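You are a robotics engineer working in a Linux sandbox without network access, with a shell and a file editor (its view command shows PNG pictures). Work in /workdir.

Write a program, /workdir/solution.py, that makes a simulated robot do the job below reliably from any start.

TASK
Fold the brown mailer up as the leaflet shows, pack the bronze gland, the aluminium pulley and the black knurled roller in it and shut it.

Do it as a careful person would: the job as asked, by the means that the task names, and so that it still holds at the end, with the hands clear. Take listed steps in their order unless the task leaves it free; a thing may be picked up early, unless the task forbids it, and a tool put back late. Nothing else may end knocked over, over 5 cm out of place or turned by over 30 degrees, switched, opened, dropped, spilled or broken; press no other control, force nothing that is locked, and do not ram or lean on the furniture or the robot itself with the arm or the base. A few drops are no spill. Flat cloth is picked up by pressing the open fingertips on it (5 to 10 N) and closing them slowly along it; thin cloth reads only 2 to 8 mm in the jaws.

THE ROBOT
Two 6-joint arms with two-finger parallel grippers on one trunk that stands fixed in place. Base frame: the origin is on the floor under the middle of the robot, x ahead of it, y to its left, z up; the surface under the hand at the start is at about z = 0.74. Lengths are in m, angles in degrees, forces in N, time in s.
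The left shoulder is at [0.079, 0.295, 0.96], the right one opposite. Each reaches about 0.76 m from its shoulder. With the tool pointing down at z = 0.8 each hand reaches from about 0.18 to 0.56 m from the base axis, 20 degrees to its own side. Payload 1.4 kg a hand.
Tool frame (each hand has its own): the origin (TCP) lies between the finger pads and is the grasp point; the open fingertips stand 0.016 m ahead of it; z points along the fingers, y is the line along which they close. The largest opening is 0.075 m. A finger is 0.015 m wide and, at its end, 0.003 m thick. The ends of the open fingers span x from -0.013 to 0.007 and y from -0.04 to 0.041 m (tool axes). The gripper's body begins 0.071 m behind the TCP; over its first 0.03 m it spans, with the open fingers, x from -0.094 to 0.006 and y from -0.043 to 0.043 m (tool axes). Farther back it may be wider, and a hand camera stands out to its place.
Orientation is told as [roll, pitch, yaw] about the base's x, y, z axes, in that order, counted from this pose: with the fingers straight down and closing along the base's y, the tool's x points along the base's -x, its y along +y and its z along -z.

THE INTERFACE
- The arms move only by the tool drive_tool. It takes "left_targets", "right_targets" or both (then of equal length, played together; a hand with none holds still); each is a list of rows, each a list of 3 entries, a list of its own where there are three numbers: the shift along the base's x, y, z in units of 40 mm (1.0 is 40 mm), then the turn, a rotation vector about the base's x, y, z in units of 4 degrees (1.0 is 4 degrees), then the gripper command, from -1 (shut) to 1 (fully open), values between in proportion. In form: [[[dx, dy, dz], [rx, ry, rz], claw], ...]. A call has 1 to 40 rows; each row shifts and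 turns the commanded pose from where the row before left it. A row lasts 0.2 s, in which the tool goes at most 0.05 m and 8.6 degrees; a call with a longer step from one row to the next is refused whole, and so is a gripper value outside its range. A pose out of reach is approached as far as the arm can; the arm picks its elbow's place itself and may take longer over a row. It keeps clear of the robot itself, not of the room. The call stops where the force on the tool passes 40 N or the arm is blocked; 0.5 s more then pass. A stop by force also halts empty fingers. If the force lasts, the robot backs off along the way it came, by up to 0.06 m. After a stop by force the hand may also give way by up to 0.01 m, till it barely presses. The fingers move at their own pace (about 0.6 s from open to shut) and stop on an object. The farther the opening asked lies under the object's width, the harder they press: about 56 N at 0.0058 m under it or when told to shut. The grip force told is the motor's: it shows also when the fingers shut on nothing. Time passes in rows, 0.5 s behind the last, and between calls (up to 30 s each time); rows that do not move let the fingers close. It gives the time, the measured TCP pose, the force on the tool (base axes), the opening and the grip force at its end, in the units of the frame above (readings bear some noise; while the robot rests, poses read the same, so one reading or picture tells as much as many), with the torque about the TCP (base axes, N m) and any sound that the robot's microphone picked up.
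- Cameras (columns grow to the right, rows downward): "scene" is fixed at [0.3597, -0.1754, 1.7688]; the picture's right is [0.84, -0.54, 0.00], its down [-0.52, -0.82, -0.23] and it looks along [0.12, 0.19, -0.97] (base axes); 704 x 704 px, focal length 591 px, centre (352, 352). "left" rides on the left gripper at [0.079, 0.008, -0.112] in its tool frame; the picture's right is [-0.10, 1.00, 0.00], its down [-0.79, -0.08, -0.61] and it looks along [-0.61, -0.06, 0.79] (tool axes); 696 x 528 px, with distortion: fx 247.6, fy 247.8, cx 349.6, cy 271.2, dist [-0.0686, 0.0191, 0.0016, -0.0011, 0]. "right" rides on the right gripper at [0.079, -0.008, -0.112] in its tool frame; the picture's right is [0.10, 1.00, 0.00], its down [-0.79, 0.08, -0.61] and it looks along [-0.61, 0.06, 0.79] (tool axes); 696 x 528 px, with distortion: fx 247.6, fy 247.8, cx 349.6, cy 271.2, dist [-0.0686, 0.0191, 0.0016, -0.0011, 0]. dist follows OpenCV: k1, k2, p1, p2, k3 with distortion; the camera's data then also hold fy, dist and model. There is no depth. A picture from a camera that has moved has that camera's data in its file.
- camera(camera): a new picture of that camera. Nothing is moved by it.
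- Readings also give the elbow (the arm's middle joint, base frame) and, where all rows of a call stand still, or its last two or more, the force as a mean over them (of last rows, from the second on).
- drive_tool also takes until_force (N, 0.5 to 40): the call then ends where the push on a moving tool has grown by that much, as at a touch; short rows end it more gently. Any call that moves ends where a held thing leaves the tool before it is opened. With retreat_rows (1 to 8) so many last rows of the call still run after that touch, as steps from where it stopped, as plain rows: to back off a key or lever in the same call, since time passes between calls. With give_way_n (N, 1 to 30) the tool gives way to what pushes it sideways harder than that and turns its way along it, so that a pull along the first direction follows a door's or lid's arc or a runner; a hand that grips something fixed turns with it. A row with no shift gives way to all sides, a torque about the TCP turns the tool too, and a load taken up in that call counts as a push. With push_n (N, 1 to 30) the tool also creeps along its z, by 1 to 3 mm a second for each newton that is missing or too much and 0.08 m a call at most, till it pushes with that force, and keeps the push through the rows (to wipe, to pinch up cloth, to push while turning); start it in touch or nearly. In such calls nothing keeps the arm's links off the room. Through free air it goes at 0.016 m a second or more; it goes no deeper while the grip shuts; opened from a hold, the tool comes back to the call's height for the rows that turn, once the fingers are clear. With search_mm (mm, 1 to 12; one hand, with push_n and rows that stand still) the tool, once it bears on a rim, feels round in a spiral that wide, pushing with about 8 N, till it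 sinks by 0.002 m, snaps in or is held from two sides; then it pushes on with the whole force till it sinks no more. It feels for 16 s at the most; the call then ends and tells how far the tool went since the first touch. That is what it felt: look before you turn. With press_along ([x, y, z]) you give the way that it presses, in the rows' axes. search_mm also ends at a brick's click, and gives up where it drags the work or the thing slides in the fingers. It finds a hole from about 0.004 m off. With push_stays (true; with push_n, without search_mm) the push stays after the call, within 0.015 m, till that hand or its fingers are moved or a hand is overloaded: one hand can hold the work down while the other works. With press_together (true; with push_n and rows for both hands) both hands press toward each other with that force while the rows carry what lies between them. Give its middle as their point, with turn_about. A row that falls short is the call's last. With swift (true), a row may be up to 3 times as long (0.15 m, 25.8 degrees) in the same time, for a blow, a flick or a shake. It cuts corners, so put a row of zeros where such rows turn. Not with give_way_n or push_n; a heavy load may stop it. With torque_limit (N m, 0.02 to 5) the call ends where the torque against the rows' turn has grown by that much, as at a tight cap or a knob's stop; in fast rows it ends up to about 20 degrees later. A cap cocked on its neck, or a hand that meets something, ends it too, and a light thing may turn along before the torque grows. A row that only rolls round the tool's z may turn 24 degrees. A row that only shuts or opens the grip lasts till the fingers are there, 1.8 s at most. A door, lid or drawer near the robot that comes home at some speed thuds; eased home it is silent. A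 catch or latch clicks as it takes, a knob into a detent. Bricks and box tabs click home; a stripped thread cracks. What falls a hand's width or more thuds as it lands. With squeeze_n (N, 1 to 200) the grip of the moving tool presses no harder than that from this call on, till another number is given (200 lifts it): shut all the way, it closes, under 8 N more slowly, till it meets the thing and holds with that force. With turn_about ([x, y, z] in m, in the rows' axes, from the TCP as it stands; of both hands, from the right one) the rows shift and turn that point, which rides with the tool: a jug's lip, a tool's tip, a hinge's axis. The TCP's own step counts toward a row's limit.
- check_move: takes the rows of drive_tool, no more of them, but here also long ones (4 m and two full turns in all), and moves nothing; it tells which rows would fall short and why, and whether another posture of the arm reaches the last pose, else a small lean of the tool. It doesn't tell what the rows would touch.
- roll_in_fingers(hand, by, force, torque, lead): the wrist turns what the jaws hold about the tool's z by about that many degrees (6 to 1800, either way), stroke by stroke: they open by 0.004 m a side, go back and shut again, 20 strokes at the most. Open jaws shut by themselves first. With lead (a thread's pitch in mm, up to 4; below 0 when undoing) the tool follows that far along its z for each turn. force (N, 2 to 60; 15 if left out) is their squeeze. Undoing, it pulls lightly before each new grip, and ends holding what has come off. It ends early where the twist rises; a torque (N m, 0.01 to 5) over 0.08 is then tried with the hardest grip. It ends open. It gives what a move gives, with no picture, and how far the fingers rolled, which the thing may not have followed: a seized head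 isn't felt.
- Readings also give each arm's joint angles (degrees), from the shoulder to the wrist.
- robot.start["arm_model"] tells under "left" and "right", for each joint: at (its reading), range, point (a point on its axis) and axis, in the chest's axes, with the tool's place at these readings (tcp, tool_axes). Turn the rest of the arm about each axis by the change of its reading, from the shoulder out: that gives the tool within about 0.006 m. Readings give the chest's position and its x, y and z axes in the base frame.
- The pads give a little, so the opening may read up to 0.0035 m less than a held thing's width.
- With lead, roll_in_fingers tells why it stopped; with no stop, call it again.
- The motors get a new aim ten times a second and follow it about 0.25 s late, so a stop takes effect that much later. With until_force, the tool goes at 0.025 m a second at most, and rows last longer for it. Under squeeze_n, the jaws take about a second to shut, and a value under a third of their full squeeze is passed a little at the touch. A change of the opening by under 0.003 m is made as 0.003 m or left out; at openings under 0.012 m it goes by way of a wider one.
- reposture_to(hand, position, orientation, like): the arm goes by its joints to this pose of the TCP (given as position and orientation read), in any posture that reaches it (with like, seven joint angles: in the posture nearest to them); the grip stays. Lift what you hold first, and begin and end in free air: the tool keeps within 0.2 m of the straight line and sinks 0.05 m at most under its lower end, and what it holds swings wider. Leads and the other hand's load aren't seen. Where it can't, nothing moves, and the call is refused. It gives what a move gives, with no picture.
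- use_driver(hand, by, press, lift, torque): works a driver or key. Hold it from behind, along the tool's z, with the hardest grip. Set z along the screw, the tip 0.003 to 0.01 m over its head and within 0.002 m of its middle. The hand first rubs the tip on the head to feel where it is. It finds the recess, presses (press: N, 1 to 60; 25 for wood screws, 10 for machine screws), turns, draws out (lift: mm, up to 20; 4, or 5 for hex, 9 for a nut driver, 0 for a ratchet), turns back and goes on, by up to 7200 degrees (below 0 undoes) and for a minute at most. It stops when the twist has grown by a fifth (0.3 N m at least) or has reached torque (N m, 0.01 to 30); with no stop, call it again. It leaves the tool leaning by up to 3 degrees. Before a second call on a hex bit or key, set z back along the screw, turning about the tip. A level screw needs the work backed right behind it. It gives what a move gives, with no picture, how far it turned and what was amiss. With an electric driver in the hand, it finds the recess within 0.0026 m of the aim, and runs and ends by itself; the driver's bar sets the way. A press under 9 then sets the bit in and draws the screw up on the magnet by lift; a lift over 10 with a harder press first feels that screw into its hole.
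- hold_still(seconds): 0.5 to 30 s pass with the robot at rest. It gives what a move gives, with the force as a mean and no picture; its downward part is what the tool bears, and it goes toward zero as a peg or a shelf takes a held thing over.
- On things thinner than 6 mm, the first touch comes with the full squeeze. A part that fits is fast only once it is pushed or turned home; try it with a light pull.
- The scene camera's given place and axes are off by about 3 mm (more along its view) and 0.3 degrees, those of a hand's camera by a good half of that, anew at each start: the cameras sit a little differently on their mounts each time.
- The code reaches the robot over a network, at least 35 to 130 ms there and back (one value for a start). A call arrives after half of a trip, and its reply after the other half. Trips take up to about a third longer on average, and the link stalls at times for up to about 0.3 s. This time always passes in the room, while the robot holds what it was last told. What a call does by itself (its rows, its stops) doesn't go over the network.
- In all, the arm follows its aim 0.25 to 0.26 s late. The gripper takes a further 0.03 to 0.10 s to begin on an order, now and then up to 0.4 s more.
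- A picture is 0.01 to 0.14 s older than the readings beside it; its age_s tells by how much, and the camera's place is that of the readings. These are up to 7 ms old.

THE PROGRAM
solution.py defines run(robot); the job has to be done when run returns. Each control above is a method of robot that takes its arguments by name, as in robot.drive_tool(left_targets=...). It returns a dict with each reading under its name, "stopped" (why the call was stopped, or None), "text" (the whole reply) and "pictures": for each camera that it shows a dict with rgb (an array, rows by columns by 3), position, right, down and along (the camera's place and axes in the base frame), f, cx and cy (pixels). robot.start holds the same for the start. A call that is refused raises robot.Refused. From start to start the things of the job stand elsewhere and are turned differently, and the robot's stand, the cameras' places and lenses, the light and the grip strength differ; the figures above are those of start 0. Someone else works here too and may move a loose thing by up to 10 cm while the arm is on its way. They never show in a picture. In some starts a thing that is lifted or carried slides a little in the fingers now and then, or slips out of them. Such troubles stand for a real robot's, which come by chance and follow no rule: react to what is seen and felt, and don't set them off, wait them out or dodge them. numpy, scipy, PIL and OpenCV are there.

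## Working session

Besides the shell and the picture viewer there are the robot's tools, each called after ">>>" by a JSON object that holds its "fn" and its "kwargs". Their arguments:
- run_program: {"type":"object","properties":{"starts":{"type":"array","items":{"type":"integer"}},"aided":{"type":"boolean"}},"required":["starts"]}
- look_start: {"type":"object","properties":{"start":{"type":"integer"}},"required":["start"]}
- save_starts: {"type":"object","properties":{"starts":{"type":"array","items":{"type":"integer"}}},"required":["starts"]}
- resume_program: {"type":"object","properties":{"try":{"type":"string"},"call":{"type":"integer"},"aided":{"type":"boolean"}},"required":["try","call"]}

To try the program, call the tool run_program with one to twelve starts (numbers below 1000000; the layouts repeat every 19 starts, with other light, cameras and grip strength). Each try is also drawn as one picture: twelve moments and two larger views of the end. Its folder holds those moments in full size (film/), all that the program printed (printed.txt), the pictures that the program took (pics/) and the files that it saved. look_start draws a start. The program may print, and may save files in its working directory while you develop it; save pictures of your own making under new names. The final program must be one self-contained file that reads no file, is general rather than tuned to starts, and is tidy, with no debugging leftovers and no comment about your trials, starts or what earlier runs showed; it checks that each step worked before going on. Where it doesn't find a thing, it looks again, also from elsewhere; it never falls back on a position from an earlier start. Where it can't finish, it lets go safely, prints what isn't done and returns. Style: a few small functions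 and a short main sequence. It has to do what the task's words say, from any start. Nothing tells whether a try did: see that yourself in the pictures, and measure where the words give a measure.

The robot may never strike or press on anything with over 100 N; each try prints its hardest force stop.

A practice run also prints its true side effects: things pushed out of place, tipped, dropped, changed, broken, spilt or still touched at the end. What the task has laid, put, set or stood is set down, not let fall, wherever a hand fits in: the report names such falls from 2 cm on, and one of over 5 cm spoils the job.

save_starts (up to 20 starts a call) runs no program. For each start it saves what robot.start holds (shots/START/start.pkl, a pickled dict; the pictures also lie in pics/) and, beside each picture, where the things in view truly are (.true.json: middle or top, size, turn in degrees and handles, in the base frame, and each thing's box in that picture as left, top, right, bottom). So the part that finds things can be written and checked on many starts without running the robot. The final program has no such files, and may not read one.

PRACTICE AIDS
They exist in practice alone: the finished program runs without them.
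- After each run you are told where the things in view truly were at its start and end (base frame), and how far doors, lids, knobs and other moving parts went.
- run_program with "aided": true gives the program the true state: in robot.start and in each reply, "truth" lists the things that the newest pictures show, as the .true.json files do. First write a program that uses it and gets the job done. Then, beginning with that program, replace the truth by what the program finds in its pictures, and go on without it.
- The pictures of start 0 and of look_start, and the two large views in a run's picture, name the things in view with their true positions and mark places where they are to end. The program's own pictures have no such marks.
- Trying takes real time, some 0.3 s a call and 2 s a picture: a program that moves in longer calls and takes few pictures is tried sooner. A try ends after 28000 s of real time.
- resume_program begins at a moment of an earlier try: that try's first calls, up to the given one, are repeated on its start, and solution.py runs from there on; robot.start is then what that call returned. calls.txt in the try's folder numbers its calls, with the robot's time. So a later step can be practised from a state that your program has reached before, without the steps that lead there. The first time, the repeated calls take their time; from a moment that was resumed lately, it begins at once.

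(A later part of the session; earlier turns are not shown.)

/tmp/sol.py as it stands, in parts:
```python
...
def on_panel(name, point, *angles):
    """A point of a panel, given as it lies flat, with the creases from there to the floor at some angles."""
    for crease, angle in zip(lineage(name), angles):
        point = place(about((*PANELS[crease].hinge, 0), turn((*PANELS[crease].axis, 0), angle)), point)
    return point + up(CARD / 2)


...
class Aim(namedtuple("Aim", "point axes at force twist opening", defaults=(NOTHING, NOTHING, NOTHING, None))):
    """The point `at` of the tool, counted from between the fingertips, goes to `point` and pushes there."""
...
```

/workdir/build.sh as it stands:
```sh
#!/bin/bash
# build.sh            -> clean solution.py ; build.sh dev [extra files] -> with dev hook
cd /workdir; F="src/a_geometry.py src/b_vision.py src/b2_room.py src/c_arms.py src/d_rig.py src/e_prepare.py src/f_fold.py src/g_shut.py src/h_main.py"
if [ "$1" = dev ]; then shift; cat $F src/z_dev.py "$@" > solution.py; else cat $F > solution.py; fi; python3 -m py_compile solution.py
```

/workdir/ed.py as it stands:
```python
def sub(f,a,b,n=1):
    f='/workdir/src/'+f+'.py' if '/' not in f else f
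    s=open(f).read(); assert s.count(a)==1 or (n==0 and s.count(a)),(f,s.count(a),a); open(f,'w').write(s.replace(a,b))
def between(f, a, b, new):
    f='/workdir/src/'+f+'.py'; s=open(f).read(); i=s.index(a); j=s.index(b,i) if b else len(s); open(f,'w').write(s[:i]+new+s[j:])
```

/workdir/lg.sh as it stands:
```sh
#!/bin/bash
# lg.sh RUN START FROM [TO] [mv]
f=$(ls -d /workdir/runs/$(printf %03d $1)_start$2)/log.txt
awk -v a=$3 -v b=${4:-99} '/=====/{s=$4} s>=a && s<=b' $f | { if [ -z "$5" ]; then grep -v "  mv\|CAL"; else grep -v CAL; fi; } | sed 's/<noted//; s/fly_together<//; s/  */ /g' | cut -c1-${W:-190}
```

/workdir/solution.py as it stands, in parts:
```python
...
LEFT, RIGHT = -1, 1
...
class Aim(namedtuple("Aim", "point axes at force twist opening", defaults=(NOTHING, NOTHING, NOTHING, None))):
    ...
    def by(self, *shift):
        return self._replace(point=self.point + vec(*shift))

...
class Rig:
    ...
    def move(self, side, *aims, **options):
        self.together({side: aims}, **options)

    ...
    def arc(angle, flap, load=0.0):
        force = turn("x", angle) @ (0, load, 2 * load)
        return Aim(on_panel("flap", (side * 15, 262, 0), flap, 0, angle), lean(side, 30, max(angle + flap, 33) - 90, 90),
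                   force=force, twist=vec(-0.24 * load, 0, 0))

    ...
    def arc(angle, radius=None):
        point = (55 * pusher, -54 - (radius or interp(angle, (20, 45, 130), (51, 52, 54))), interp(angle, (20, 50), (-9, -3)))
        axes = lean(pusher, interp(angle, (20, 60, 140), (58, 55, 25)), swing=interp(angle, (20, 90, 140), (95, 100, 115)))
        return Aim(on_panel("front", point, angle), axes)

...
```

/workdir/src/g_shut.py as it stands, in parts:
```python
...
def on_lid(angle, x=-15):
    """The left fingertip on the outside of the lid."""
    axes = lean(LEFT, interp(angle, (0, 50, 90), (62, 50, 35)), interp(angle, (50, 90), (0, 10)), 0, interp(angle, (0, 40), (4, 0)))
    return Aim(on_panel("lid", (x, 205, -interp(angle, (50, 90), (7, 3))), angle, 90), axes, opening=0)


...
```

>>> {"fn": "resume_program", "kwargs": {"try": "117_start330", "call": 598, "aided": true}}

```text
start 330: the program ran to its end; ended at 885 s after 85 calls; force stops 0; side effects: none; picture: runs/118_start330/film.png
truly, at the start (base frame, m): brown mailer middle [0.269, -0.01, 0.741], turned -84.0 degrees; bronze gland middle [0.514, 0.248, 0.748], turned -40.0 degrees; brown mailer inside top [0.273, -0.009, 0.743], turned -84.0 degrees; aluminium pulley middle [0.585, 0.15, 0.748], turned -85.0 degrees; black knurled roller middle [0.381, -0.418, 0.748], turned -176.0 degrees; brown mailer left back ear middle [0.342, 0.117, 0.741], turned to 0.0 degrees (shut 90.0, open 0.0); brown mailer left outer wall middle [0.256, 0.121, 0.741], turned to -0.0 degrees (shut 90.0, open 0.0); brown mailer left wall top middle [0.252, 0.157, 0.741], turned to 0.0 degrees (shut 90.0, open 0.0); brown mailer left inner wall middle [0.249, 0.193, 0.741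], turned to 0.0 degrees (shut 90.0, open 0.0); brown mailer right outer wall middle [0.282, -0.141, 0.741], turned to -0.0 degrees (shut 90.0, open 0.0); brown mailer left lid wing middle [0.43, 0.118, 0.741], turned to 0.0 degrees (shut 90.0, open 0.0); brown mailer right wall top middle [0.285, -0.177, 0.741], turned to 0.0 degrees (shut 90.0, open 0.0); brown mailer right back ear middle [0.366, -0.12, 0.741], turned to 0.0 degrees (shut 90.0, open 0.0); brown mailer left front ear middle [0.172, 0.1, 0.741], turned to -0.0 degrees (shut 90.0, open 0.0); brown mailer back wall middle [0.356, -0.001, 0.741], turned to -0.0 degrees (shut 90.0, open 0.0); brown mailer right inner wall middle [0.289, -0.212, 0.741], turned to 0.0 degrees (shut 90.0, open 0.0)
truly, at the end (base frame, m): brown mailer left wall top middle [0.414, 0.093, 0.808], turned to 90.2 degrees (shut 90.0, open 0.0); brown mailer right wall top middle [0.419, -0.097, 0.808], turned to 89.8 degrees (shut 90.0, open 0.0); brown mailer left outer wall middle [0.414, 0.097, 0.775], turned to 89.6 degrees (shut 90.0, open 0.0); brown mailer right outer wall middle [0.419, -0.1, 0.775], turned to 89.6 degrees (shut 90.0, open 0.0); brown mailer left lid wing middle [0.416, 0.086, 0.781], turned to 89.1 degrees (shut 90.0, open 0.0); brown mailer left inner wall middle [0.414, 0.09, 0.775], turned to 89.1 degrees (shut 90.0, open 0.0); brown mailer right lid wing middle [0.42, -0.089, 0.781], turned to 89.1 degrees (shut 90.0, open 0.0); brown mailer right inner wall middle [0.419, -0.093, 0.775], turned to 89.6 degrees (shut 90.0, open 0.0); brown mailer lid middle [0.417, -0.002, 0.805], turned to 91.4 degrees (shut 90.0, open 0.0); brown mailer front wall middle [0.362, -0.003, 0.774], turned to 89.2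 degrees (shut 90.0, open 0.0); brown mailer back wall middle [0.47, 0.0, 0.775], turned to 91.1 degrees (shut 90.0, open 0.0); leaflet middle [0.767, -0.132, 0.873], turned -99.0 degrees
truly, parts that move: brown mailer left back ear turns from 90 (shut) to 0 (open) degrees: 0 at the start, -70.9 to 172 on the way, 89.5 at the end; brown mailer left outer wall turns from 90 (shut) to 0 (open) degrees: -0 at the start, -0 to 90.4 on the way, 89.6 at the end; brown mailer left wall top turns from 90 (shut) to 0 (open) degrees: 0 at the start, -0.2 to 97.9 on the way, 90.2 at the end; brown mailer left inner wall turns from 90 (shut) to 0 (open) degrees: 0 at the start, -0.1 to 110.4 on the way, 89.1 at the end; brown mailer right outer wall turns from 90 (shut) to 0 (open) degrees: -0 at the start, -0 to 90.5 on the way, 89.6 at the end; brown mailer left lid wing turns from 90 (shut) to 0 (open) degrees: 0 at the start, -3.6 to 172 on the way, 89.1 at the end; brown mailer right wall top turns from 90 (shut) to 0 (open) degrees: 0 at the start, -0.3 to 98.8 on the way, 89.8 at the end; brown mailer right back ear turns from 90 (shut) to 0 (open) degrees: 0 at the start, -70.9 to 167.7 on the way, 89.5 at the end
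ALL DONE
t 884
```

```bash
cd /workdir && ./lg.sh 118 330 20 20 mv | cut -c1-200
```

```text
[598 t0] ===== 20 shut the lid 
[602 t842] mv shut l [-15. 47.9 152.6] e[-2.4 0.1 -5.3] r [180. -60. 150.] e[ 0.7 1.4 -1.7] || [421. -2. -91.] t0 F=90 B=90 Lid=21 Fl=78 lt=90 li=89 lw=85 rt=90 rw=89
[606 t843] mv move<sweep l [-15. 30.4 149.5] e[-0.7 0.8 -4.4] F[ 0. -0.5 -0.1] a[-0.9 -0.7 -0.4] || [421. -2. -91.] t0 F=90 B=90 Lid=23 Fl=78 lt=90 li=89 lw=85 rt=90 rw=89
[610 t844] mv move<sweep l [-14.6 9.2 143.1] e[-1.7 9. 0.5] F[ 0. -0.4 -0.2] a[ 1.1 -0.8 0.4] || [416. -1. -89.] t0 F=90 B=90 Lid=27 Fl=78 lt=90 li=89 lw=85 rt=90 rw=89
[614 t846] mv move<sweep l [-13.8 -9. 129.9] e[-1.1 3.1 -4.1] F[ 0. -1.4 -1.4] a[ 0.1 -0.5 -0.2] || [416. -1. -89.] t0 F=90 B=91 Lid=46 Fl=78 lt=90 li=89 lw=88 rt=90 ri=90 rw=89
[621 t847] LOOK lower_lid<shut [411.1 -1.4 -89.2] [-4.9 -0.4 -0.2] sh0.93 F=89 B=92 Lid=46 Fl=78 lw=88 rw=92(89) 
[625 t850] mv move<tuck_flap r [ 20. -67.8 122. ] e[ 1.3 3. -2.9] || [416. -1. -89.] t0 F=90 B=91 Lid=46 Fl=78 lt=90 li=89 lw=88 rt=90 rw=89
[629 t852] mv move<sweep r [ 20. -61.3 111.4] e[ 1.1 -0. -0.4] F[ 0. 0.6 -0.8] a[ 0.1 -0. -0.2] || [416. -1. -89.] t0 F=90 B=91 Lid=47 Fl=86 lt=90 li=89 lw=88 rt=90 ri=90 rw=89
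[633 t852] mv move<sweep r [ 19.3 -56.1 105.2] e[ 2. -1.2 -2.1] F[ 0. 0.7 -0.7] a[-0.3 -0. -0.4] || [416. -1. -89.] t0 F=90 B=91 Lid=47 Fl=95 lt=90 li=89 lw=88 rt=90 ri=90 rw=89
[637 t853] mv move<sweep r [ 18.6 -49.1 101.1] e[ 2.7 -1.8 -2.5] F[-0. 0.7 -0.5] a[-0.6 -0.2 -0.5] || [416. -1. -89.] t0 F=90 B=91 Lid=47 Fl=104 lt=90 li=89 lw=88 rt=90 ri=90 rw=89
[641 t854] mv move<sweep r [ 17.8 -41.9 98.1] e[ 2.6 -2.6 -2.6] F[ 0. 0.7 -0.3] a[-0.7 -0.4 -0.1] || [416. -1. -89.] t0 F=90 B=91 Lid=47 Fl=112 lt=90 li=89 lw=88 rt=90 ri=90 rw=89
[645 t855] mv tuck_flap<shut r [ 20. -44.6 89.1] e[0.9 6.6 2.7] F[0. 3. 0.] a[ 1.2 -0. -0.7] l [-15. -10.9 122.8] e[0.1 6.5 0.5] F[ 0. -1.2 -1.6] a[ 0.9 -1. -0.1] || [416. -1. -89.] t0 F=90 
[649 t857] mv move<tuck_flap l [-15. -22.9 104.2] e[ 1.8 10.7 5.7] F[ 0. -0.9 -2.3] a[ 1.6 -1.8 -0.1] || [417. -2. -89.] t0 F=90 B=91 Lid=60 Fl=119 lt=90 li=89 lw=88 rt=90 ri=90 rw=89
[653 t860] mv fly r [180. -60. 150.] e[ 0.1 0.9 -1.1] || [417. -2. -89.] t0 F=90 B=91 Lid=62 Fl=106 lt=90 li=89 lw=88 rt=90 ri=90 rw=89
[660 t862] LOOK tuck_flap<shut [411.9 -1.5 -88.6] [-5.1 0.5 0.4] sh0.92 F=91(90) B=92 Lid=56(62) Fl=108(106) lw=88 rw=92(89) 
[664 t866] mv move<shut l [-15. -31. 70.5] e[-4.9 0.9 -4.5] F[ 0. -0. -12.] a[-0.7 0.1 -0.1] || [417. -2. -89.] t0 F=89 B=91 Lid=91 Fl=88 lt=90 li=89 lw=89 rt=90 ri=90 rw=89
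[672 t875] mv fly l [-30. -31. 130.5] e[-0.4 -0.3 -5.6] || [417. -2. -88.] t0 F=89 B=91 Lid=91 Fl=88 lt=90 li=89 lw=89 rt=90 ri=90
[676 t878] mv stand_by l [-235. -20. 160.] e[ 0.9 -1.6 -5.3] r [235. -20. 160.] e[-1.1 1.1 -1.5] || [417. -2. -88.] t0 F=89 B=91 Lid=91 Fl=88 lt=90 li=89 lw=89 rt=90 ri=90 rw=89
[683 t884] LOOK is_shut<shut [412.7 -0.8 -88.4] [-4.3 1.2 -0.4] sh0.98 F=88 B=92 Lid=91 Fl=89 lw=88 rw=92(89) 
[683 t884] END 
```

```bash
cd /workdir && cat rs.py && cat > /tmp/f1.py <<'E'
_sw = sweep; _cnt = {'l': 0, 'r': 0}
def sweep(rig, side, arc, angles, force, most):
    k = 'l' if side == LEFT else 'r'; _cnt[k] += 1
    if k == 'l' and _cnt[k] == 1: return _sw(rig, side, arc, (angles[0], 39), force, most)
    if k == 'r' and _cnt[k] == 1: return rig.move(side, arc(angles[0]).by(0, -25, -25), arc(112).by(0, -12, -12), pace=12)
    return _sw(rig, side, arc, angles, force, most)
E
X=/tmp/f1.py python3 rs.py 117 330 20 20 3; tail -12 solution.py | cut -c1-150
```

```text
"""rs.py RUN START STEP [UNTIL] [TRIES] -> /tmp/x.py with the state, builds, prints the call to resume from"""
import sys, pickle, base64, zlib, os
run, start, step = map(int, sys.argv[1:4]); until = int(sys.argv[4]) if len(sys.argv) > 4 else 99; tries = int(sys.argv[5]) if len(sys.argv) > 5 else 1
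d = f'runs/{run:03d}_start{start}'; n, t, s = pickle.load(open(d+'/states.pkl', 'rb'))['states'][step]
open('/tmp/x.py', 'w').write(f"FROM, UNTIL, TRIES = {int(os.environ.get('FROM', step))}, {until}, {tries}\nPEEK = {os.environ.get('PEEK', '()')}\nSTATE = {base64.b64encode(zlib.compress(s))!r}\n")
os.system('./build.sh dev /tmp/x.py '+os.environ.get('X', '')); print(d[5:], 'call', n, 't', round(t))
117_start330 call 598 t 836
        if trouble: print('GAVE UP'); break
    else: print('ALL DONE')
    log('END'); print('t', round(_S['t']))
FROM, UNTIL, TRIES = 20, 20, 3
PEEK = ()
STATE = b'eJztnHlcTk3Yx0/7vhdCZEska0JojlSW0iKlUtr3fVeRm1YVWW6kqIiSSimyxZwW0UIbaSFJe+mOQgt605n0eOipx+Pzft4/3vOH72fONTNnZu7ffXXNXPdBYTwJlbHhax9VPJTJ2cHY
_sw = sweep; _cnt = {'l': 0, 'r': 0}
def sweep(rig, side, arc, angles, force, most):
    k = 'l' if side == LEFT else 'r'; _cnt[k] += 1
    if k == 'l' and _cnt[k] == 1: return _sw(rig, side, arc, (angles[0], 39), force, most)
    if k == 'r' and _cnt[k] == 1: return rig.move(side, arc(angles[0]).by(0, -25, -25), arc(112).by(0, -12, -12), pace=12)
    return _sw(rig, side, arc, angles, force, most)
```

>>> {"fn": "resume_program", "kwargs": {"try": "117_start330", "call": 598, "aided": true}}

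```text
start 330: the program ran to its end; ended at 925 s after 66 calls; force stops 0; side effects: none; picture: runs/119_start330/film.png
truly, at the start (base frame, m): brown mailer middle [0.269, -0.01, 0.741], turned -84.0 degrees; bronze gland middle [0.514, 0.248, 0.748], turned -40.0 degrees; brown mailer inside top [0.273, -0.009, 0.743], turned -84.0 degrees; aluminium pulley middle [0.585, 0.15, 0.748], turned -85.0 degrees; black knurled roller middle [0.381, -0.418, 0.748], turned -176.0 degrees; brown mailer left back ear middle [0.342, 0.117, 0.741], turned to 0.0 degrees (shut 90.0, open 0.0); brown mailer left outer wall middle [0.256, 0.121, 0.741], turned to -0.0 degrees (shut 90.0, open 0.0); brown mailer left wall top middle [0.252, 0.157, 0.741], turned to 0.0 degrees (shut 90.0, open 0.0); brown mailer left inner wall middle [0.249, 0.193, 0.741], turned to 0.0 degrees (shut 90.0, open 0.0); brown mailer right outer wall middle [0.282, -0.141, 0.741], turned to -0.0 degrees (shut 90.0, open 0.0); brown mailer left lid wing middle [0.43, 0.118, 0.741], turned to 0.0 degrees (shut 90.0, open 0.0); brown mailer right wall top middle [0.285, -0.177, 0.741], turned to 0.0 degrees (shut 90.0, open 0.0); brown mailer right back ear middle [0.366, -0.12, 0.741], turned to 0.0 degrees (shut 90.0, open 0.0); brown mailer left front ear middle [0.172, 0.1, 0.741], turned to -0.0 degrees (shut 90.0, open 0.0); brown mailer back wall middle [0.356, -0.001, 0.741], turned to -0.0 degrees (shut 90.0, open 0.0); brown mailer right inner wall middle [0.289, -0.212, 0.741], turned to 0.0 degrees (shut 90.0, open 0.0)
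truly, at the end (base frame, m): brown mailer right wall top middle [0.412, -0.099, 0.808], turned to 89.8 degrees (shut 90.0, open 0.0); brown mailer left wall top middle [0.38, 0.088, 0.808], turned to 90.2 degrees (shut 90.0, open 0.0); brown mailer right front ear middle [0.382, -0.104, 0.773], turned to 89.5 degrees (shut 90.0, open 0.0); brown mailer right outer wall middle [0.413, -0.103, 0.775], turned to 89.6 degrees (shut 90.0, open 0.0); brown mailer right lid wing middle [0.412, -0.091, 0.781], turned to 89.1 degrees (shut 90.0, open 0.0); brown mailer right inner wall middle [0.411, -0.096, 0.775], turned to 89.6 degrees (shut 90.0, open 0.0); brown mailer left outer wall middle [0.38, 0.092, 0.775], turned to 89.6 degrees (shut 90.0, open 0.0); brown mailer left lid wing middle [0.383, 0.081, 0.781], turned to 89.1 degrees (shut 90.0, open 0.0); brown mailer left inner wall middle [0.381, 0.085, 0.775], turned to 89.1 degrees (shut 90.0, open 0.0); brown mailer lid middle [0.396, -0.005, 0.805], turned to 91.4 degrees (shut 90.0, open 0.0); brown mailer front wall middle [0.342, -0.015, 0.774], turned to 89.2 degrees (shut 90.0, open 0.0); brown mailer tuck flap middle [0.345, -0.014, 0.773], turned to 88.2 degrees (shut 90.0, open 0.0); brown mailer back wall middle [0.449, 0.003, 0.775], turned to 91.2 degrees (shut 90.0, open 0.0); leaflet middle [0.767, -0.132, 0.873], turned -99.0 degrees
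truly, parts that move: brown mailer left back ear turns from 90 (shut) to 0 (open) degrees: 0 at the start, 0 to 0 on the way, 0 at the end; brown mailer left outer wall turns from 90 (shut) to 0 (open) degrees: -0 at the start, -0 to 89.6 on the way, 89.6 at the end; brown mailer left wall top turns from 90 (shut) to 0 (open) degrees: 0 at the start, 0 to 90.3 on the way, 90.2 at the end; brown mailer left inner wall turns from 90 (shut) to 0 (open) degrees: 0 at the start, 0 to 89.1 on the way, 89.1 at the end; brown mailer right outer wall turns from 90 (shut) to 0 (open) degrees: -0 at the start, -0 to 89.6 on the way, 89.6 at the end; brown mailer left lid wing turns from 90 (shut) to 0 (open) degrees: 0 at the start, 0 to 89.1 on the way, 89.1 at the end; brown mailer right wall top turns from 90 (shut) to 0 (open) degrees: 0 at the start, 0 to 89.8 on the way, 89.8 at the end; brown mailer right back ear turns from 90 (shut) to 0 (open) degrees: 0 at the start, 0 to 0 on the way, 0 at the end
t864 20 shut the lid: the flap does not go in behind the front wall
ALL DONE
t 924
```

```bash
cd /workdir && ls -d runs/* | tail -2; ./lg.sh 119 330 20 20 | cut -c1-200
```

```text
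runs/118_start330
runs/119_start330
[598 t0] ===== 20 shut the lid 
[606 t846] LOOK lower_lid<shut [398.4 -1.9 -86.3] [-4.6 0.1 -0.3] sh0.94 F=92(90) B=91 Lid=28 Fl=79 lw=86 rw=92(89) 
[614 t852] LOOK lower_lid<shut [398.6 -2.4 -86.4] [-4.4 -0.4 -0.4] sh0.93 F=91(90) B=92 Lid=45 Fl=77 lw=87 rw=92(89) 
[623 t864] LOOK tuck_flap<shut [393.5 -4.1 -82.2] [-1.5 0.9 -1.2] sh0.89 F=92(90) B=92 Lid=50 Fl=76(78) lw=85(88) rw=91(89) 
[623 t864] FAILED the flap does not go in behind the front wall 
[623 t864] EXC the flap does not go in behind the front wall 
[625 t867] jaws l 0 -> 0.0 41.6 
[628 t871] jaws r 0 -> 0.0 40.5 
[634 t877] LOOK attempt<run [391.3 -3.2 -80.9] [-3.7 1.8 0.1] sh0.96 F=92(90) B=92 Lid=28 Fl=79(78) lw=89 rw=91(89) 
[643 t888] LOOK lower_lid<shut [390.4 -4.5 -81.3] [-4.6 0.5 -0.3] sh0.96 F=89 B=92 Lid=47 Fl=78 lw=88 rw=91(89) 
[656 t902] LOOK tuck_flap<shut [391.2 -5.1 -80.6] [-4.8 -0.1 -0.6] sh0.90 F=91 B=92 Lid=55(63) Fl=106 lw=88 rw=91(89) 
[664 t924] LOOK is_shut<shut [391.7 -4. -80.1] [-4.3 1. -0.1] sh0.96 F=89 B=92 Lid=91 Fl=89 lw=88 rw=91(89) 
[664 t924] END 
```

```bash
cd /workdir && python3 - <<'E'
from ed import *
sub('g_shut','''    """The left fingertip on the outside of the lid."""''','''    """The left fingertip on the outside of the lid. At first it rubs down the lid, which keeps the mailer from sliding."""''')
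sub('g_shut','''    return Aim(on_panel("lid", (x, 205, -interp(angle, (50, 90), (7, 3))), angle, 90), axes, opening=0)''',
'''    point = (x, interp(angle, (20, 50), (216, 205)), -interp(angle, (50, 90), (7, 3)))
    return Aim(on_panel("lid", point, angle, 90), axes, opening=0)''')
E
PEEK="(20,)" python3 rs.py 117 330 20 20 3
```

```text
117_start330 call 598 t 836
```

>>> {"fn": "resume_program", "kwargs": {"try": "117_start330", "call": 598, "aided": true}}

```text
start 330: the program ran to its end; ended at 885 s after 85 calls; force stops 0; side effects: none; picture: runs/120_start330/film.png
truly, at the start (base frame, m): brown mailer middle [0.269, -0.01, 0.741], turned -84.0 degrees; bronze gland middle [0.514, 0.248, 0.748], turned -40.0 degrees; brown mailer inside top [0.273, -0.009, 0.743], turned -84.0 degrees; aluminium pulley middle [0.585, 0.15, 0.748], turned -85.0 degrees; black knurled roller middle [0.381, -0.418, 0.748], turned -176.0 degrees; brown mailer left back ear middle [0.342, 0.117, 0.741], turned to 0.0 degrees (shut 90.0, open 0.0); brown mailer left outer wall middle [0.256, 0.121, 0.741], turned to -0.0 degrees (shut 90.0, open 0.0); brown mailer left wall top middle [0.252, 0.157, 0.741], turned to 0.0 degrees (shut 90.0, open 0.0); brown mailer left inner wall middle [0.249, 0.193, 0.741], turned to 0.0 degrees (shut 90.0, open 0.0); brown mailer right outer wall middle [0.282, -0.141, 0.741], turned to -0.0 degrees (shut 90.0, open 0.0); brown mailer left lid wing middle [0.43, 0.118, 0.741], turned to 0.0 degrees (shut 90.0, open 0.0); brown mailer right wall top middle [0.285, -0.177, 0.741], turned to 0.0 degrees (shut 90.0, open 0.0); brown mailer right back ear middle [0.366, -0.12, 0.741], turned to 0.0 degrees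 (shut 90.0, open 0.0); brown mailer left front ear middle [0.172, 0.1, 0.741], turned to -0.0 degrees (shut 90.0, open 0.0); brown mailer back wall middle [0.356, -0.001, 0.741], turned to -0.0 degrees (shut 90.0, open 0.0); brown mailer right inner wall middle [0.289, -0.212, 0.741], turned to 0.0 degrees (shut 90.0, open 0.0)
truly, at the end (base frame, m): brown mailer left wall top middle [0.416, 0.093, 0.808], turned to 90.2 degrees (shut 90.0, open 0.0); brown mailer right wall top middle [0.421, -0.097, 0.808], turned to 89.8 degrees (shut 90.0, open 0.0); brown mailer left outer wall middle [0.416, 0.096, 0.775], turned to 89.6 degrees (shut 90.0, open 0.0); brown mailer right outer wall middle [0.421, -0.101, 0.775], turned to 89.6 degrees (shut 90.0, open 0.0); brown mailer left lid wing middle [0.418, 0.085, 0.781], turned to 89.1 degrees (shut 90.0, open 0.0); brown mailer left inner wall middle [0.416, 0.089, 0.775], turned to 89.1 degrees (shut 90.0, open 0.0); brown mailer right lid wing middle [0.423, -0.089, 0.781], turned to 89.1 degrees (shut 90.0, open 0.0); brown mailer right inner wall middle [0.421, -0.093, 0.775], turned to 89.6 degrees (shut 90.0, open 0.0); brown mailer lid middle [0.419, -0.002, 0.805], turned to 91.4 degrees (shut 90.0, open 0.0); brown mailer front wall middle [0.364, -0.004, 0.774], turned to 89.2 degrees (shut 90.0, open 0.0); brown mailer tuck flap middle [0.367, -0.003, 0.773], turned to 88.2 degrees (shut 90.0, open 0.0); brown mailer back wall middle [0.472, -0.001, 0.775], turned to 91.1 degrees (shut 90.0, open 0.0); leaflet middle [0.767, -0.132, 0.873], turned -99.0 degrees
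truly, parts that move: brown mailer left back ear turns from 90 (shut) to 0 (open) degrees: 0 at the start, 0 to 0 on the way, 0 at the end; brown mailer left outer wall turns from 90 (shut) to 0 (open) degrees: -0 at the start, -0 to 89.6 on the way, 89.6 at the end; brown mailer left wall top turns from 90 (shut) to 0 (open) degrees: 0 at the start, 0 to 90.2 on the way, 90.2 at the end; brown mailer left inner wall turns from 90 (shut) to 0 (open) degrees: 0 at the start, 0 to 89.1 on the way, 89.1 at the end; brown mailer right outer wall turns from 90 (shut) to 0 (open) degrees: -0 at the start, -0 to 89.6 on the way, 89.6 at the end; brown mailer left lid wing turns from 90 (shut) to 0 (open) degrees: 0 at the start, 0 to 89.1 on the way, 89.1 at the end; brown mailer right wall top turns from 90 (shut) to 0 (open) degrees: 0 at the start, 0 to 89.8 on the way, 89.8 at the end; brown mailer right back ear turns from 90 (shut) to 0 (open) degrees: 0 at the start, 0 to 0 on the way, 0 at the end
ALL DONE
t 885
```

```bash
cd /workdir && ./lg.sh 120 330 20 20 mv | cut -c1-200 | head -9; ./lg.sh 120 330 20 20 | cut -c1-200 | tail -3
```

```text
[598 t0] ===== 20 shut the lid 
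[602 t842] mv shut l [-15. 46.2 163.4] e[-1.8 1.3 -4.1] r [180. -60. 150.] e[ 1.1 1.3 -1.5] || [421. -2. -91.] t0 F=90 B=90 Lid=21 Fl=78 lt=90 li=89 lw=85 rt=90 ri=90 rw=89
[606 t843] mv move<sweep l [-15. 26.6 159.5] e[-1.3 0.5 -4.1] F[ 0. -0.4 -0.2] a[-0.9 -0.7 -0.3] || [421. -2. -91.] t0 F=90 B=90 Lid=23 Fl=78 lt=90 li=89 lw=85 rt=90 rw=89
[610 t844] mv move<sweep l [-14.2 5.8 146.8] e[-1.7 10.4 3.4] F[ 0. -0.1 -0.1] a[ 1.2 -1.6 0.2] || [418. -2. -90.] t0 F=90 B=90 Lid=27 Fl=78 lt=90 li=89 lw=85 rt=90 rw=89
[614 t846] mv move<sweep l [-13.7 -9.6 129.8] e[-0.8 0.7 -4. ] F[ 0. -1.3 -1.7] a[-0.6 -0.8 -0.2] || [418. -2. -90.] t0 F=90 B=91 Lid=49 Fl=78 lt=90 li=89 lw=88 rt=90 ri=90 rw=89
[621 t847] LOOK lower_lid<shut [413.2 -1.4 -89.7] [-4.8 0.6 0.3] sh0.96 F=89 B=92 Lid=48 Fl=78 lw=88 rw=92(89) 
[625 t851] mv move<tuck_flap r [ 20. -67.9 122. ] e[ 1.1 2.9 -2.3] || [418. -2. -90.] t0 F=90 B=91 Lid=49 Fl=78 lt=90 li=89 lw=88 rt=90 rw=89
[629 t852] mv move<sweep r [ 20. -61.3 111.5] e[ 1.9 -0.3 -1.3] F[-0. 0.6 -0.8] a[-0.1 -0.3 -0.4] || [418. -2. -90.] t0 F=90 B=91 Lid=49 Fl=84 lt=90 li=89 lw=88 rt=90 ri=90 rw=89
[633 t853] mv move<sweep r [ 18.9 -55.8 105.5] e[ 2.5 -1.9 -2. ] F[ 0. 0.6 -0.6] a[-0.5 -0.4 -0.1] || [418. -2. -90.] t0 F=90 B=91 Lid=49 Fl=93 lt=90 li=89 lw=88 rt=90 ri=90 rw=89
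[660 t862] LOOK tuck_flap<shut [413.9 -1.3 -88.6] [-5.1 0.7 -0.6] sh0.90 F=91(90) B=92 Lid=50(64) Fl=103(106) lw=88 rw=91(89) 
[683 t885] LOOK is_shut<shut [415.1 -0.9 -88.3] [-3.9 1.1 -0.3] sh0.98 F=88 B=92 Lid=91 Fl=89 lw=88 rw=91(89) 
[683 t885] END 
```

```bash
cd /workdir && echo "UNTIL, TRIES = 99, 3" > /tmp/x.py; ./build.sh dev /tmp/x.py; timeout 560 python3 dry2.py 16 2>&1 | grep -E "fold_back|carry|square|dry|lid|Error" | cut -c1-150; tail -2 solution.py
```

```text
call 441  play:700<square_wings:1675  l J3=3@8/13  r J3=3@8/13  l keepout=-23@10/13 j4  r keepout=-23@10/13 j4
call 442  play:700<square_wings:1678  l keepout=-17@1/7 j4  r keepout=-17@1/7 j4
call 443  play:700<square_wings:1679  l keepout=-27@3/3 j4  r keepout=-28@3/3 j4
call 444  play:700<square_wings:1682  l keepout=-33@1/4 j4  r keepout=-33@1/4 j4  l J3=3@4/4  r J3=3@4/4
dry ok 2 459 calls 831 s
    log('END'); print('t', round(_S['t']))
UNTIL, TRIES = 99, 3
```

>>> {"fn": "run_program", "kwargs": {"starts": [332,333,334,335,336,337,338,339,340,341,342,343], "aided": true}}

```text
start 332: the program ran to its end; ended at 1014 s after 667 calls; force stops 0; side effects: none; picture: runs/121_start332/film.png
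truly, at the start (base frame, m): brown mailer middle [0.425, -0.101, 0.741], turned -96.0 degrees; bronze gland middle [0.473, 0.302, 0.748], turned -169.0 degrees; brown mailer inside top [0.429, -0.102, 0.743], turned -96.0 degrees; aluminium pulley middle [0.536, 0.18, 0.748], turned 22.0 degrees; black knurled roller middle [0.561, -0.396, 0.748], turned 10.0 degrees; brown mailer right front ear middle [0.328, -0.211, 0.741], turned to -0.0 degrees (shut 90.0, open 0.0); brown mailer right outer wall middle [0.412, -0.232, 0.741], turned to -0.0 degrees (shut 90.0, open 0.0); brown mailer right wall top middle [0.409, -0.268, 0.741], turned to 0.0 degrees (shut 90.0, open 0.0); brown mailer front wall middle [0.338, -0.093, 0.741], turned to 0.0 degrees (shut 90.0, open 0.0); brown mailer right inner wall middle [0.405, -0.304, 0.741], turned to 0.0 degrees (shut 90.0, open 0.0); brown mailer right back ear middle [0.499, -0.228, 0.741], turned to 0.0 degrees (shut 90.0, open 0.0); brown mailer back wall middle [0.511, -0.11, 0.741], turned to -0.0 degrees (shut 90.0, open 0.0); brown mailer left front ear middle [0.351, 0.025, 0.741], turned to -0.0 degrees (shut 90.0, open 0.0); brown mailer right lid wing middle [0.586, -0.229, 0.741], turned to 0.0 degrees (shut 90.0, open 0.0); brown mailer left outer wall middle [0.437, 0.03, 0.741], turned to -0.0 degrees (shut 90.0, open 0.0); brown mailer lid middle [0.596, -0.118, 0.741], turned to -0.0 degrees (shut 90.0, open 0.0)
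truly, at the end (base frame, m): brown mailer middle [0.416, -0.003, 0.741], turned -90.0 degrees; brown mailer left wall top middle [0.415, 0.092, 0.808], turned to 86.5 degrees (shut 90.0, open 0.0); brown mailer right wall top middle [0.416, -0.099, 0.808], turned to 89.9 degrees (shut 90.0, open 0.0); brown mailer left outer wall middle [0.415, 0.095, 0.775], turned to 89.6 degrees (shut 90.0, open 0.0); brown mailer left inner wall middle [0.415, 0.088, 0.775], turned to 92.9 degrees (shut 90.0, open 0.0); brown mailer left lid wing middle [0.417, 0.083, 0.781], turned to 91.3 degrees (shut 90.0, open 0.0); brown mailer right outer wall middle [0.416, -0.102, 0.775], turned to 89.6 degrees (shut 90.0, open 0.0); brown mailer right inner wall middle [0.416, -0.095, 0.775], turned to 89.5 degrees (shut 90.0, open 0.0); brown mailer right lid wing middle [0.418, -0.089, 0.781], turned to 92.7 degrees (shut 90.0, open 0.0); brown mailer lid middle [0.416, -0.003, 0.805], turned to 91.4 degrees (shut 90.0, open 0.0); brown mailer front wall middle [0.361, -0.004, 0.774], turned to 89.2 degrees (shut 90.0, open 0.0); brown mailer tuck flap middle [0.364, -0.004, 0.773], turned to 88.2 degrees (shut 90.0, open 0.0); brown mailer back wall middle [0.469, -0.003, 0.775], turned to 91.1 degrees (shut 90.0, open 0.0)
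truly, parts that move: brown mailer right front ear turns from 90 (shut) to 0 (open) degrees: -0 at the start, -8.3 to 164.4 on the way, 89.5 at the end; brown mailer right outer wall turns from 90 (shut) to 0 (open) degrees: -0 at the start, -0 to 90.5 on the way, 89.6 at the end; brown mailer right wall top turns from 90 (shut) to 0 (open) degrees: 0 at the start, -0.3 to 98.6 on the way, 89.9 at the end; brown mailer front wall turns from 90 (shut) to 0 (open) degrees: 0 at the start, 0 to 139 on the way, 89.2 at the end; brown mailer right inner wall turns from 90 (shut) to 0 (open) degrees: 0 at the start, 0 to 110.3 on the way, 89.5 at the end; brown mailer right back ear turns from 90 (shut) to 0 (open) degrees: 0 at the start, -59.9 to 167.3 on the way, 89.5 at the end; brown mailer back wall turns from 90 (shut) to 0 (open) degrees: -0 at the start, -0 to 156.9 on the way, 91.1 at the end; brown mailer left front ear turns from 90 (shut) to 0 (open) degrees: -0 at the start, -8.3 to 163.5 on the way, 89.5 at the end
ALL DONE
t 1013

start 333: the program ran to its end; ended at 954 s after 660 calls; force stops 0; side effects: none; picture: runs/121_start333/film.png
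truly, at the start (base frame, m): brown mailer middle [0.371, 0.037, 0.741], turned -101.0 degrees; bronze gland middle [0.336, 0.265, 0.748], turned -47.0 degrees; brown mailer inside top [0.375, 0.036, 0.743], turned -101.0 degrees; aluminium pulley middle [0.535, 0.243, 0.748], turned -148.0 degrees; black knurled roller middle [0.556, -0.235, 0.748], turned 101.0 degrees; brown mailer left inner wall middle [0.41, 0.236, 0.741], turned to 0.0 degrees (shut 90.0, open 0.0); brown mailer left wall top middle [0.404, 0.201, 0.741], turned to 0.0 degrees (shut 90.0, open 0.0); brown mailer left outer wall middle [0.397, 0.166, 0.741], turned to -0.0 degrees (shut 90.0, open 0.0); brown mailer left front ear middle [0.31, 0.17, 0.741], turned to -0.0 degrees (shut 90.0, open 0.0); brown mailer right front ear middle [0.265, -0.064, 0.741], turned to -0.0 degrees (shut 90.0, open 0.0); brown mailer right outer wall middle [0.346, -0.092, 0.741], turned to -0.0 degrees (shut 90.0, open 0.0); brown mailer right wall top middle [0.339, -0.128, 0.741], turned to 0.0 degrees (shut 90.0, open 0.0); brown mailer right inner wall middle [0.333, -0.163, 0.741], turned to 0.0 degrees (shut 90.0, open 0.0); brown mailer left back ear middle [0.478, 0.137, 0.741], turned to 0.0 degrees (shut 90.0, open 0.0); brown mailer front wall middle [0.286, 0.053, 0.741], turned to 0.0 degrees (shut 90.0, open 0.0); brown mailer right back ear middle [0.433, -0.096, 0.741], turned to 0.0 degrees (shut 90.0, open 0.0)
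truly, at the end (base frame, m): brown mailer middle [0.41, -0.011, 0.741], turned -90.0 degrees; brown mailer left wall top middle [0.41, 0.084, 0.808], turned to 89.1 degrees (shut 90.0, open 0.0); brown mailer right wall top middle [0.41, -0.106, 0.808], turned to 85.9 degrees (shut 90.0, open 0.0); brown mailer left outer wall middle [0.41, 0.087, 0.775], turned to 89.6 degrees (shut 90.0, open 0.0); brown mailer right outer wall middle [0.41, -0.11, 0.775], turned to 89.6 degrees (shut 90.0, open 0.0); brown mailer left inner wall middle [0.41, 0.08, 0.775], turned to 90.3 degrees (shut 90.0, open 0.0); brown mailer left lid wing middle [0.412, 0.075, 0.781], turned to 92.2 degrees (shut 90.0, open 0.0); brown mailer right inner wall middle [0.41, -0.103, 0.776], turned to 93.5 degrees (shut 90.0, open 0.0); brown mailer right lid wing middle [0.411, -0.097, 0.781], turned to 91.8 degrees (shut 90.0, open 0.0); brown mailer lid middle [0.41, -0.011, 0.805], turned to 91.4 degrees (shut 90.0, open 0.0); brown mailer front wall middle [0.356, -0.011, 0.774], turned to 89.2 degrees (shut 90.0, open 0.0); brown mailer tuck flap middle [0.359, -0.011, 0.773], turned to 88.2 degrees (shut 90.0, open 0.0); brown mailer back wall middle [0.463, -0.011, 0.775], turned to 91.2 degrees (shut 90.0, open 0.0)
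truly, parts that move: brown mailer left inner wall turns from 90 (shut) to 0 (open) degrees: 0 at the start, 0 to 110.9 on the way, 90.3 at the end; brown mailer left wall top turns from 90 (shut) to 0 (open) degrees: 0 at the start, 0 to 98.7 on the way, 89.1 at the end; brown mailer left outer wall turns from 90 (shut) to 0 (open) degrees: -0 at the start, -0 to 90.5 on the way, 89.6 at the end; brown mailer left front ear turns from 90 (shut) to 0 (open) degrees: -0 at the start, -9.6 to 164.9 on the way, 89.5 at the end; brown mailer right front ear turns from 90 (shut) to 0 (open) degrees: -0 at the start, -9.6 to 164 on the way, 89.5 at the end; brown mailer right outer wall turns from 90 (shut) to 0 (open) degrees: -0 at the start, -0 to 90.5 on the way, 89.6 at the end; brown mailer right wall top turns from 90 (shut) to 0 (open) degrees: 0 at the start, -0.2 to 98.3 on the way, 85.9 at the end; brown mailer right inner wall turns from 90 (shut) to 0 (open) degrees: 0 at the start, 0 to 110.3 on the way, 93.5 at the end
ALL DONE
t 954

start 334: the program ran to its end; ended at 918 s after 639 calls; force stops 0; side effects: none; picture: runs/121_start334/film.png
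truly, at the start (base frame, m): brown mailer middle [0.399, 0.038, 0.741], turned -85.0 degrees; bronze gland middle [0.603, 0.24, 0.748], turned -127.0 degrees; brown mailer inside top [0.403, 0.038, 0.743], turned -85.0 degrees; aluminium pulley middle [0.517, 0.208, 0.748], turned -17.0 degrees; black knurled roller middle [0.636, -0.25, 0.748], turned -118.0 degrees; brown mailer right front ear middle [0.323, -0.087, 0.741], turned to -0.0 degrees (shut 90.0, open 0.0); brown mailer front wall middle [0.312, 0.031, 0.741], turned to 0.0 degrees (shut 90.0, open 0.0); brown mailer right outer wall middle [0.409, -0.093, 0.741], turned to -0.0 degrees (shut 90.0, open 0.0); brown mailer right wall top middle [0.412, -0.129, 0.741], turned to 0.0 degrees (shut 90.0, open 0.0); brown mailer right inner wall middle [0.415, -0.165, 0.741], turned to 0.0 degrees (shut 90.0, open 0.0); brown mailer left front ear middle [0.304, 0.15, 0.741], turned to -0.0 degrees (shut 90.0, open 0.0); brown mailer right back ear middle [0.494, -0.073, 0.741], turned to 0.0 degrees (shut 90.0, open 0.0); brown mailer back wall middle [0.486, 0.045, 0.741], turned to -0.0 degrees (shut 90.0, open 0.0); brown mailer left outer wall middle [0.388, 0.169, 0.741], turned to -0.0 degrees (shut 90.0, open 0.0); brown mailer left wall top middle [0.385, 0.205, 0.741], turned to 0.0 degrees (shut 90.0, open 0.0); brown mailer left inner wall middle [0.382, 0.241, 0.741], turned to 0.0 degrees (shut 90.0, open 0.0)
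truly, at the end (base frame, m): brown mailer middle [0.405, 0.009, 0.741], turned -89.0 degrees; brown mailer left wall top middle [0.403, 0.104, 0.808], turned to 86.7 degrees (shut 90.0, open 0.0); brown mailer right wall top middle [0.407, -0.086, 0.808], turned to 90.2 degrees (shut 90.0, open 0.0); brown mailer left outer wall middle [0.403, 0.107, 0.775], turned to 89.6 degrees (shut 90.0, open 0.0); brown mailer right outer wall middle [0.407, -0.09, 0.775], turned to 89.6 degrees (shut 90.0, open 0.0); brown mailer left inner wall middle [0.404, 0.1, 0.775], turned to 92.7 degrees (shut 90.0, open 0.0); brown mailer left lid wing middle [0.405, 0.095, 0.781], turned to 91.5 degrees (shut 90.0, open 0.0); brown mailer right inner wall middle [0.407, -0.083, 0.775], turned to 89.2 degrees (shut 90.0, open 0.0); brown mailer right lid wing middle [0.408, -0.076, 0.781], turned to 95.1 degrees (shut 90.0, open 0.0); brown mailer lid middle [0.406, 0.009, 0.805], turned to 91.4 degrees (shut 90.0, open 0.0); brown mailer front wall middle [0.351, 0.008, 0.774], turned to 89.2 degrees (shut 90.0, open 0.0); brown mailer tuck flap middle [0.354, 0.008, 0.773], turned to 88.2 degrees (shut 90.0, open 0.0); brown mailer back wall middle [0.459, 0.01, 0.775], turned to 91.2 degrees (shut 90.0, open 0.0)
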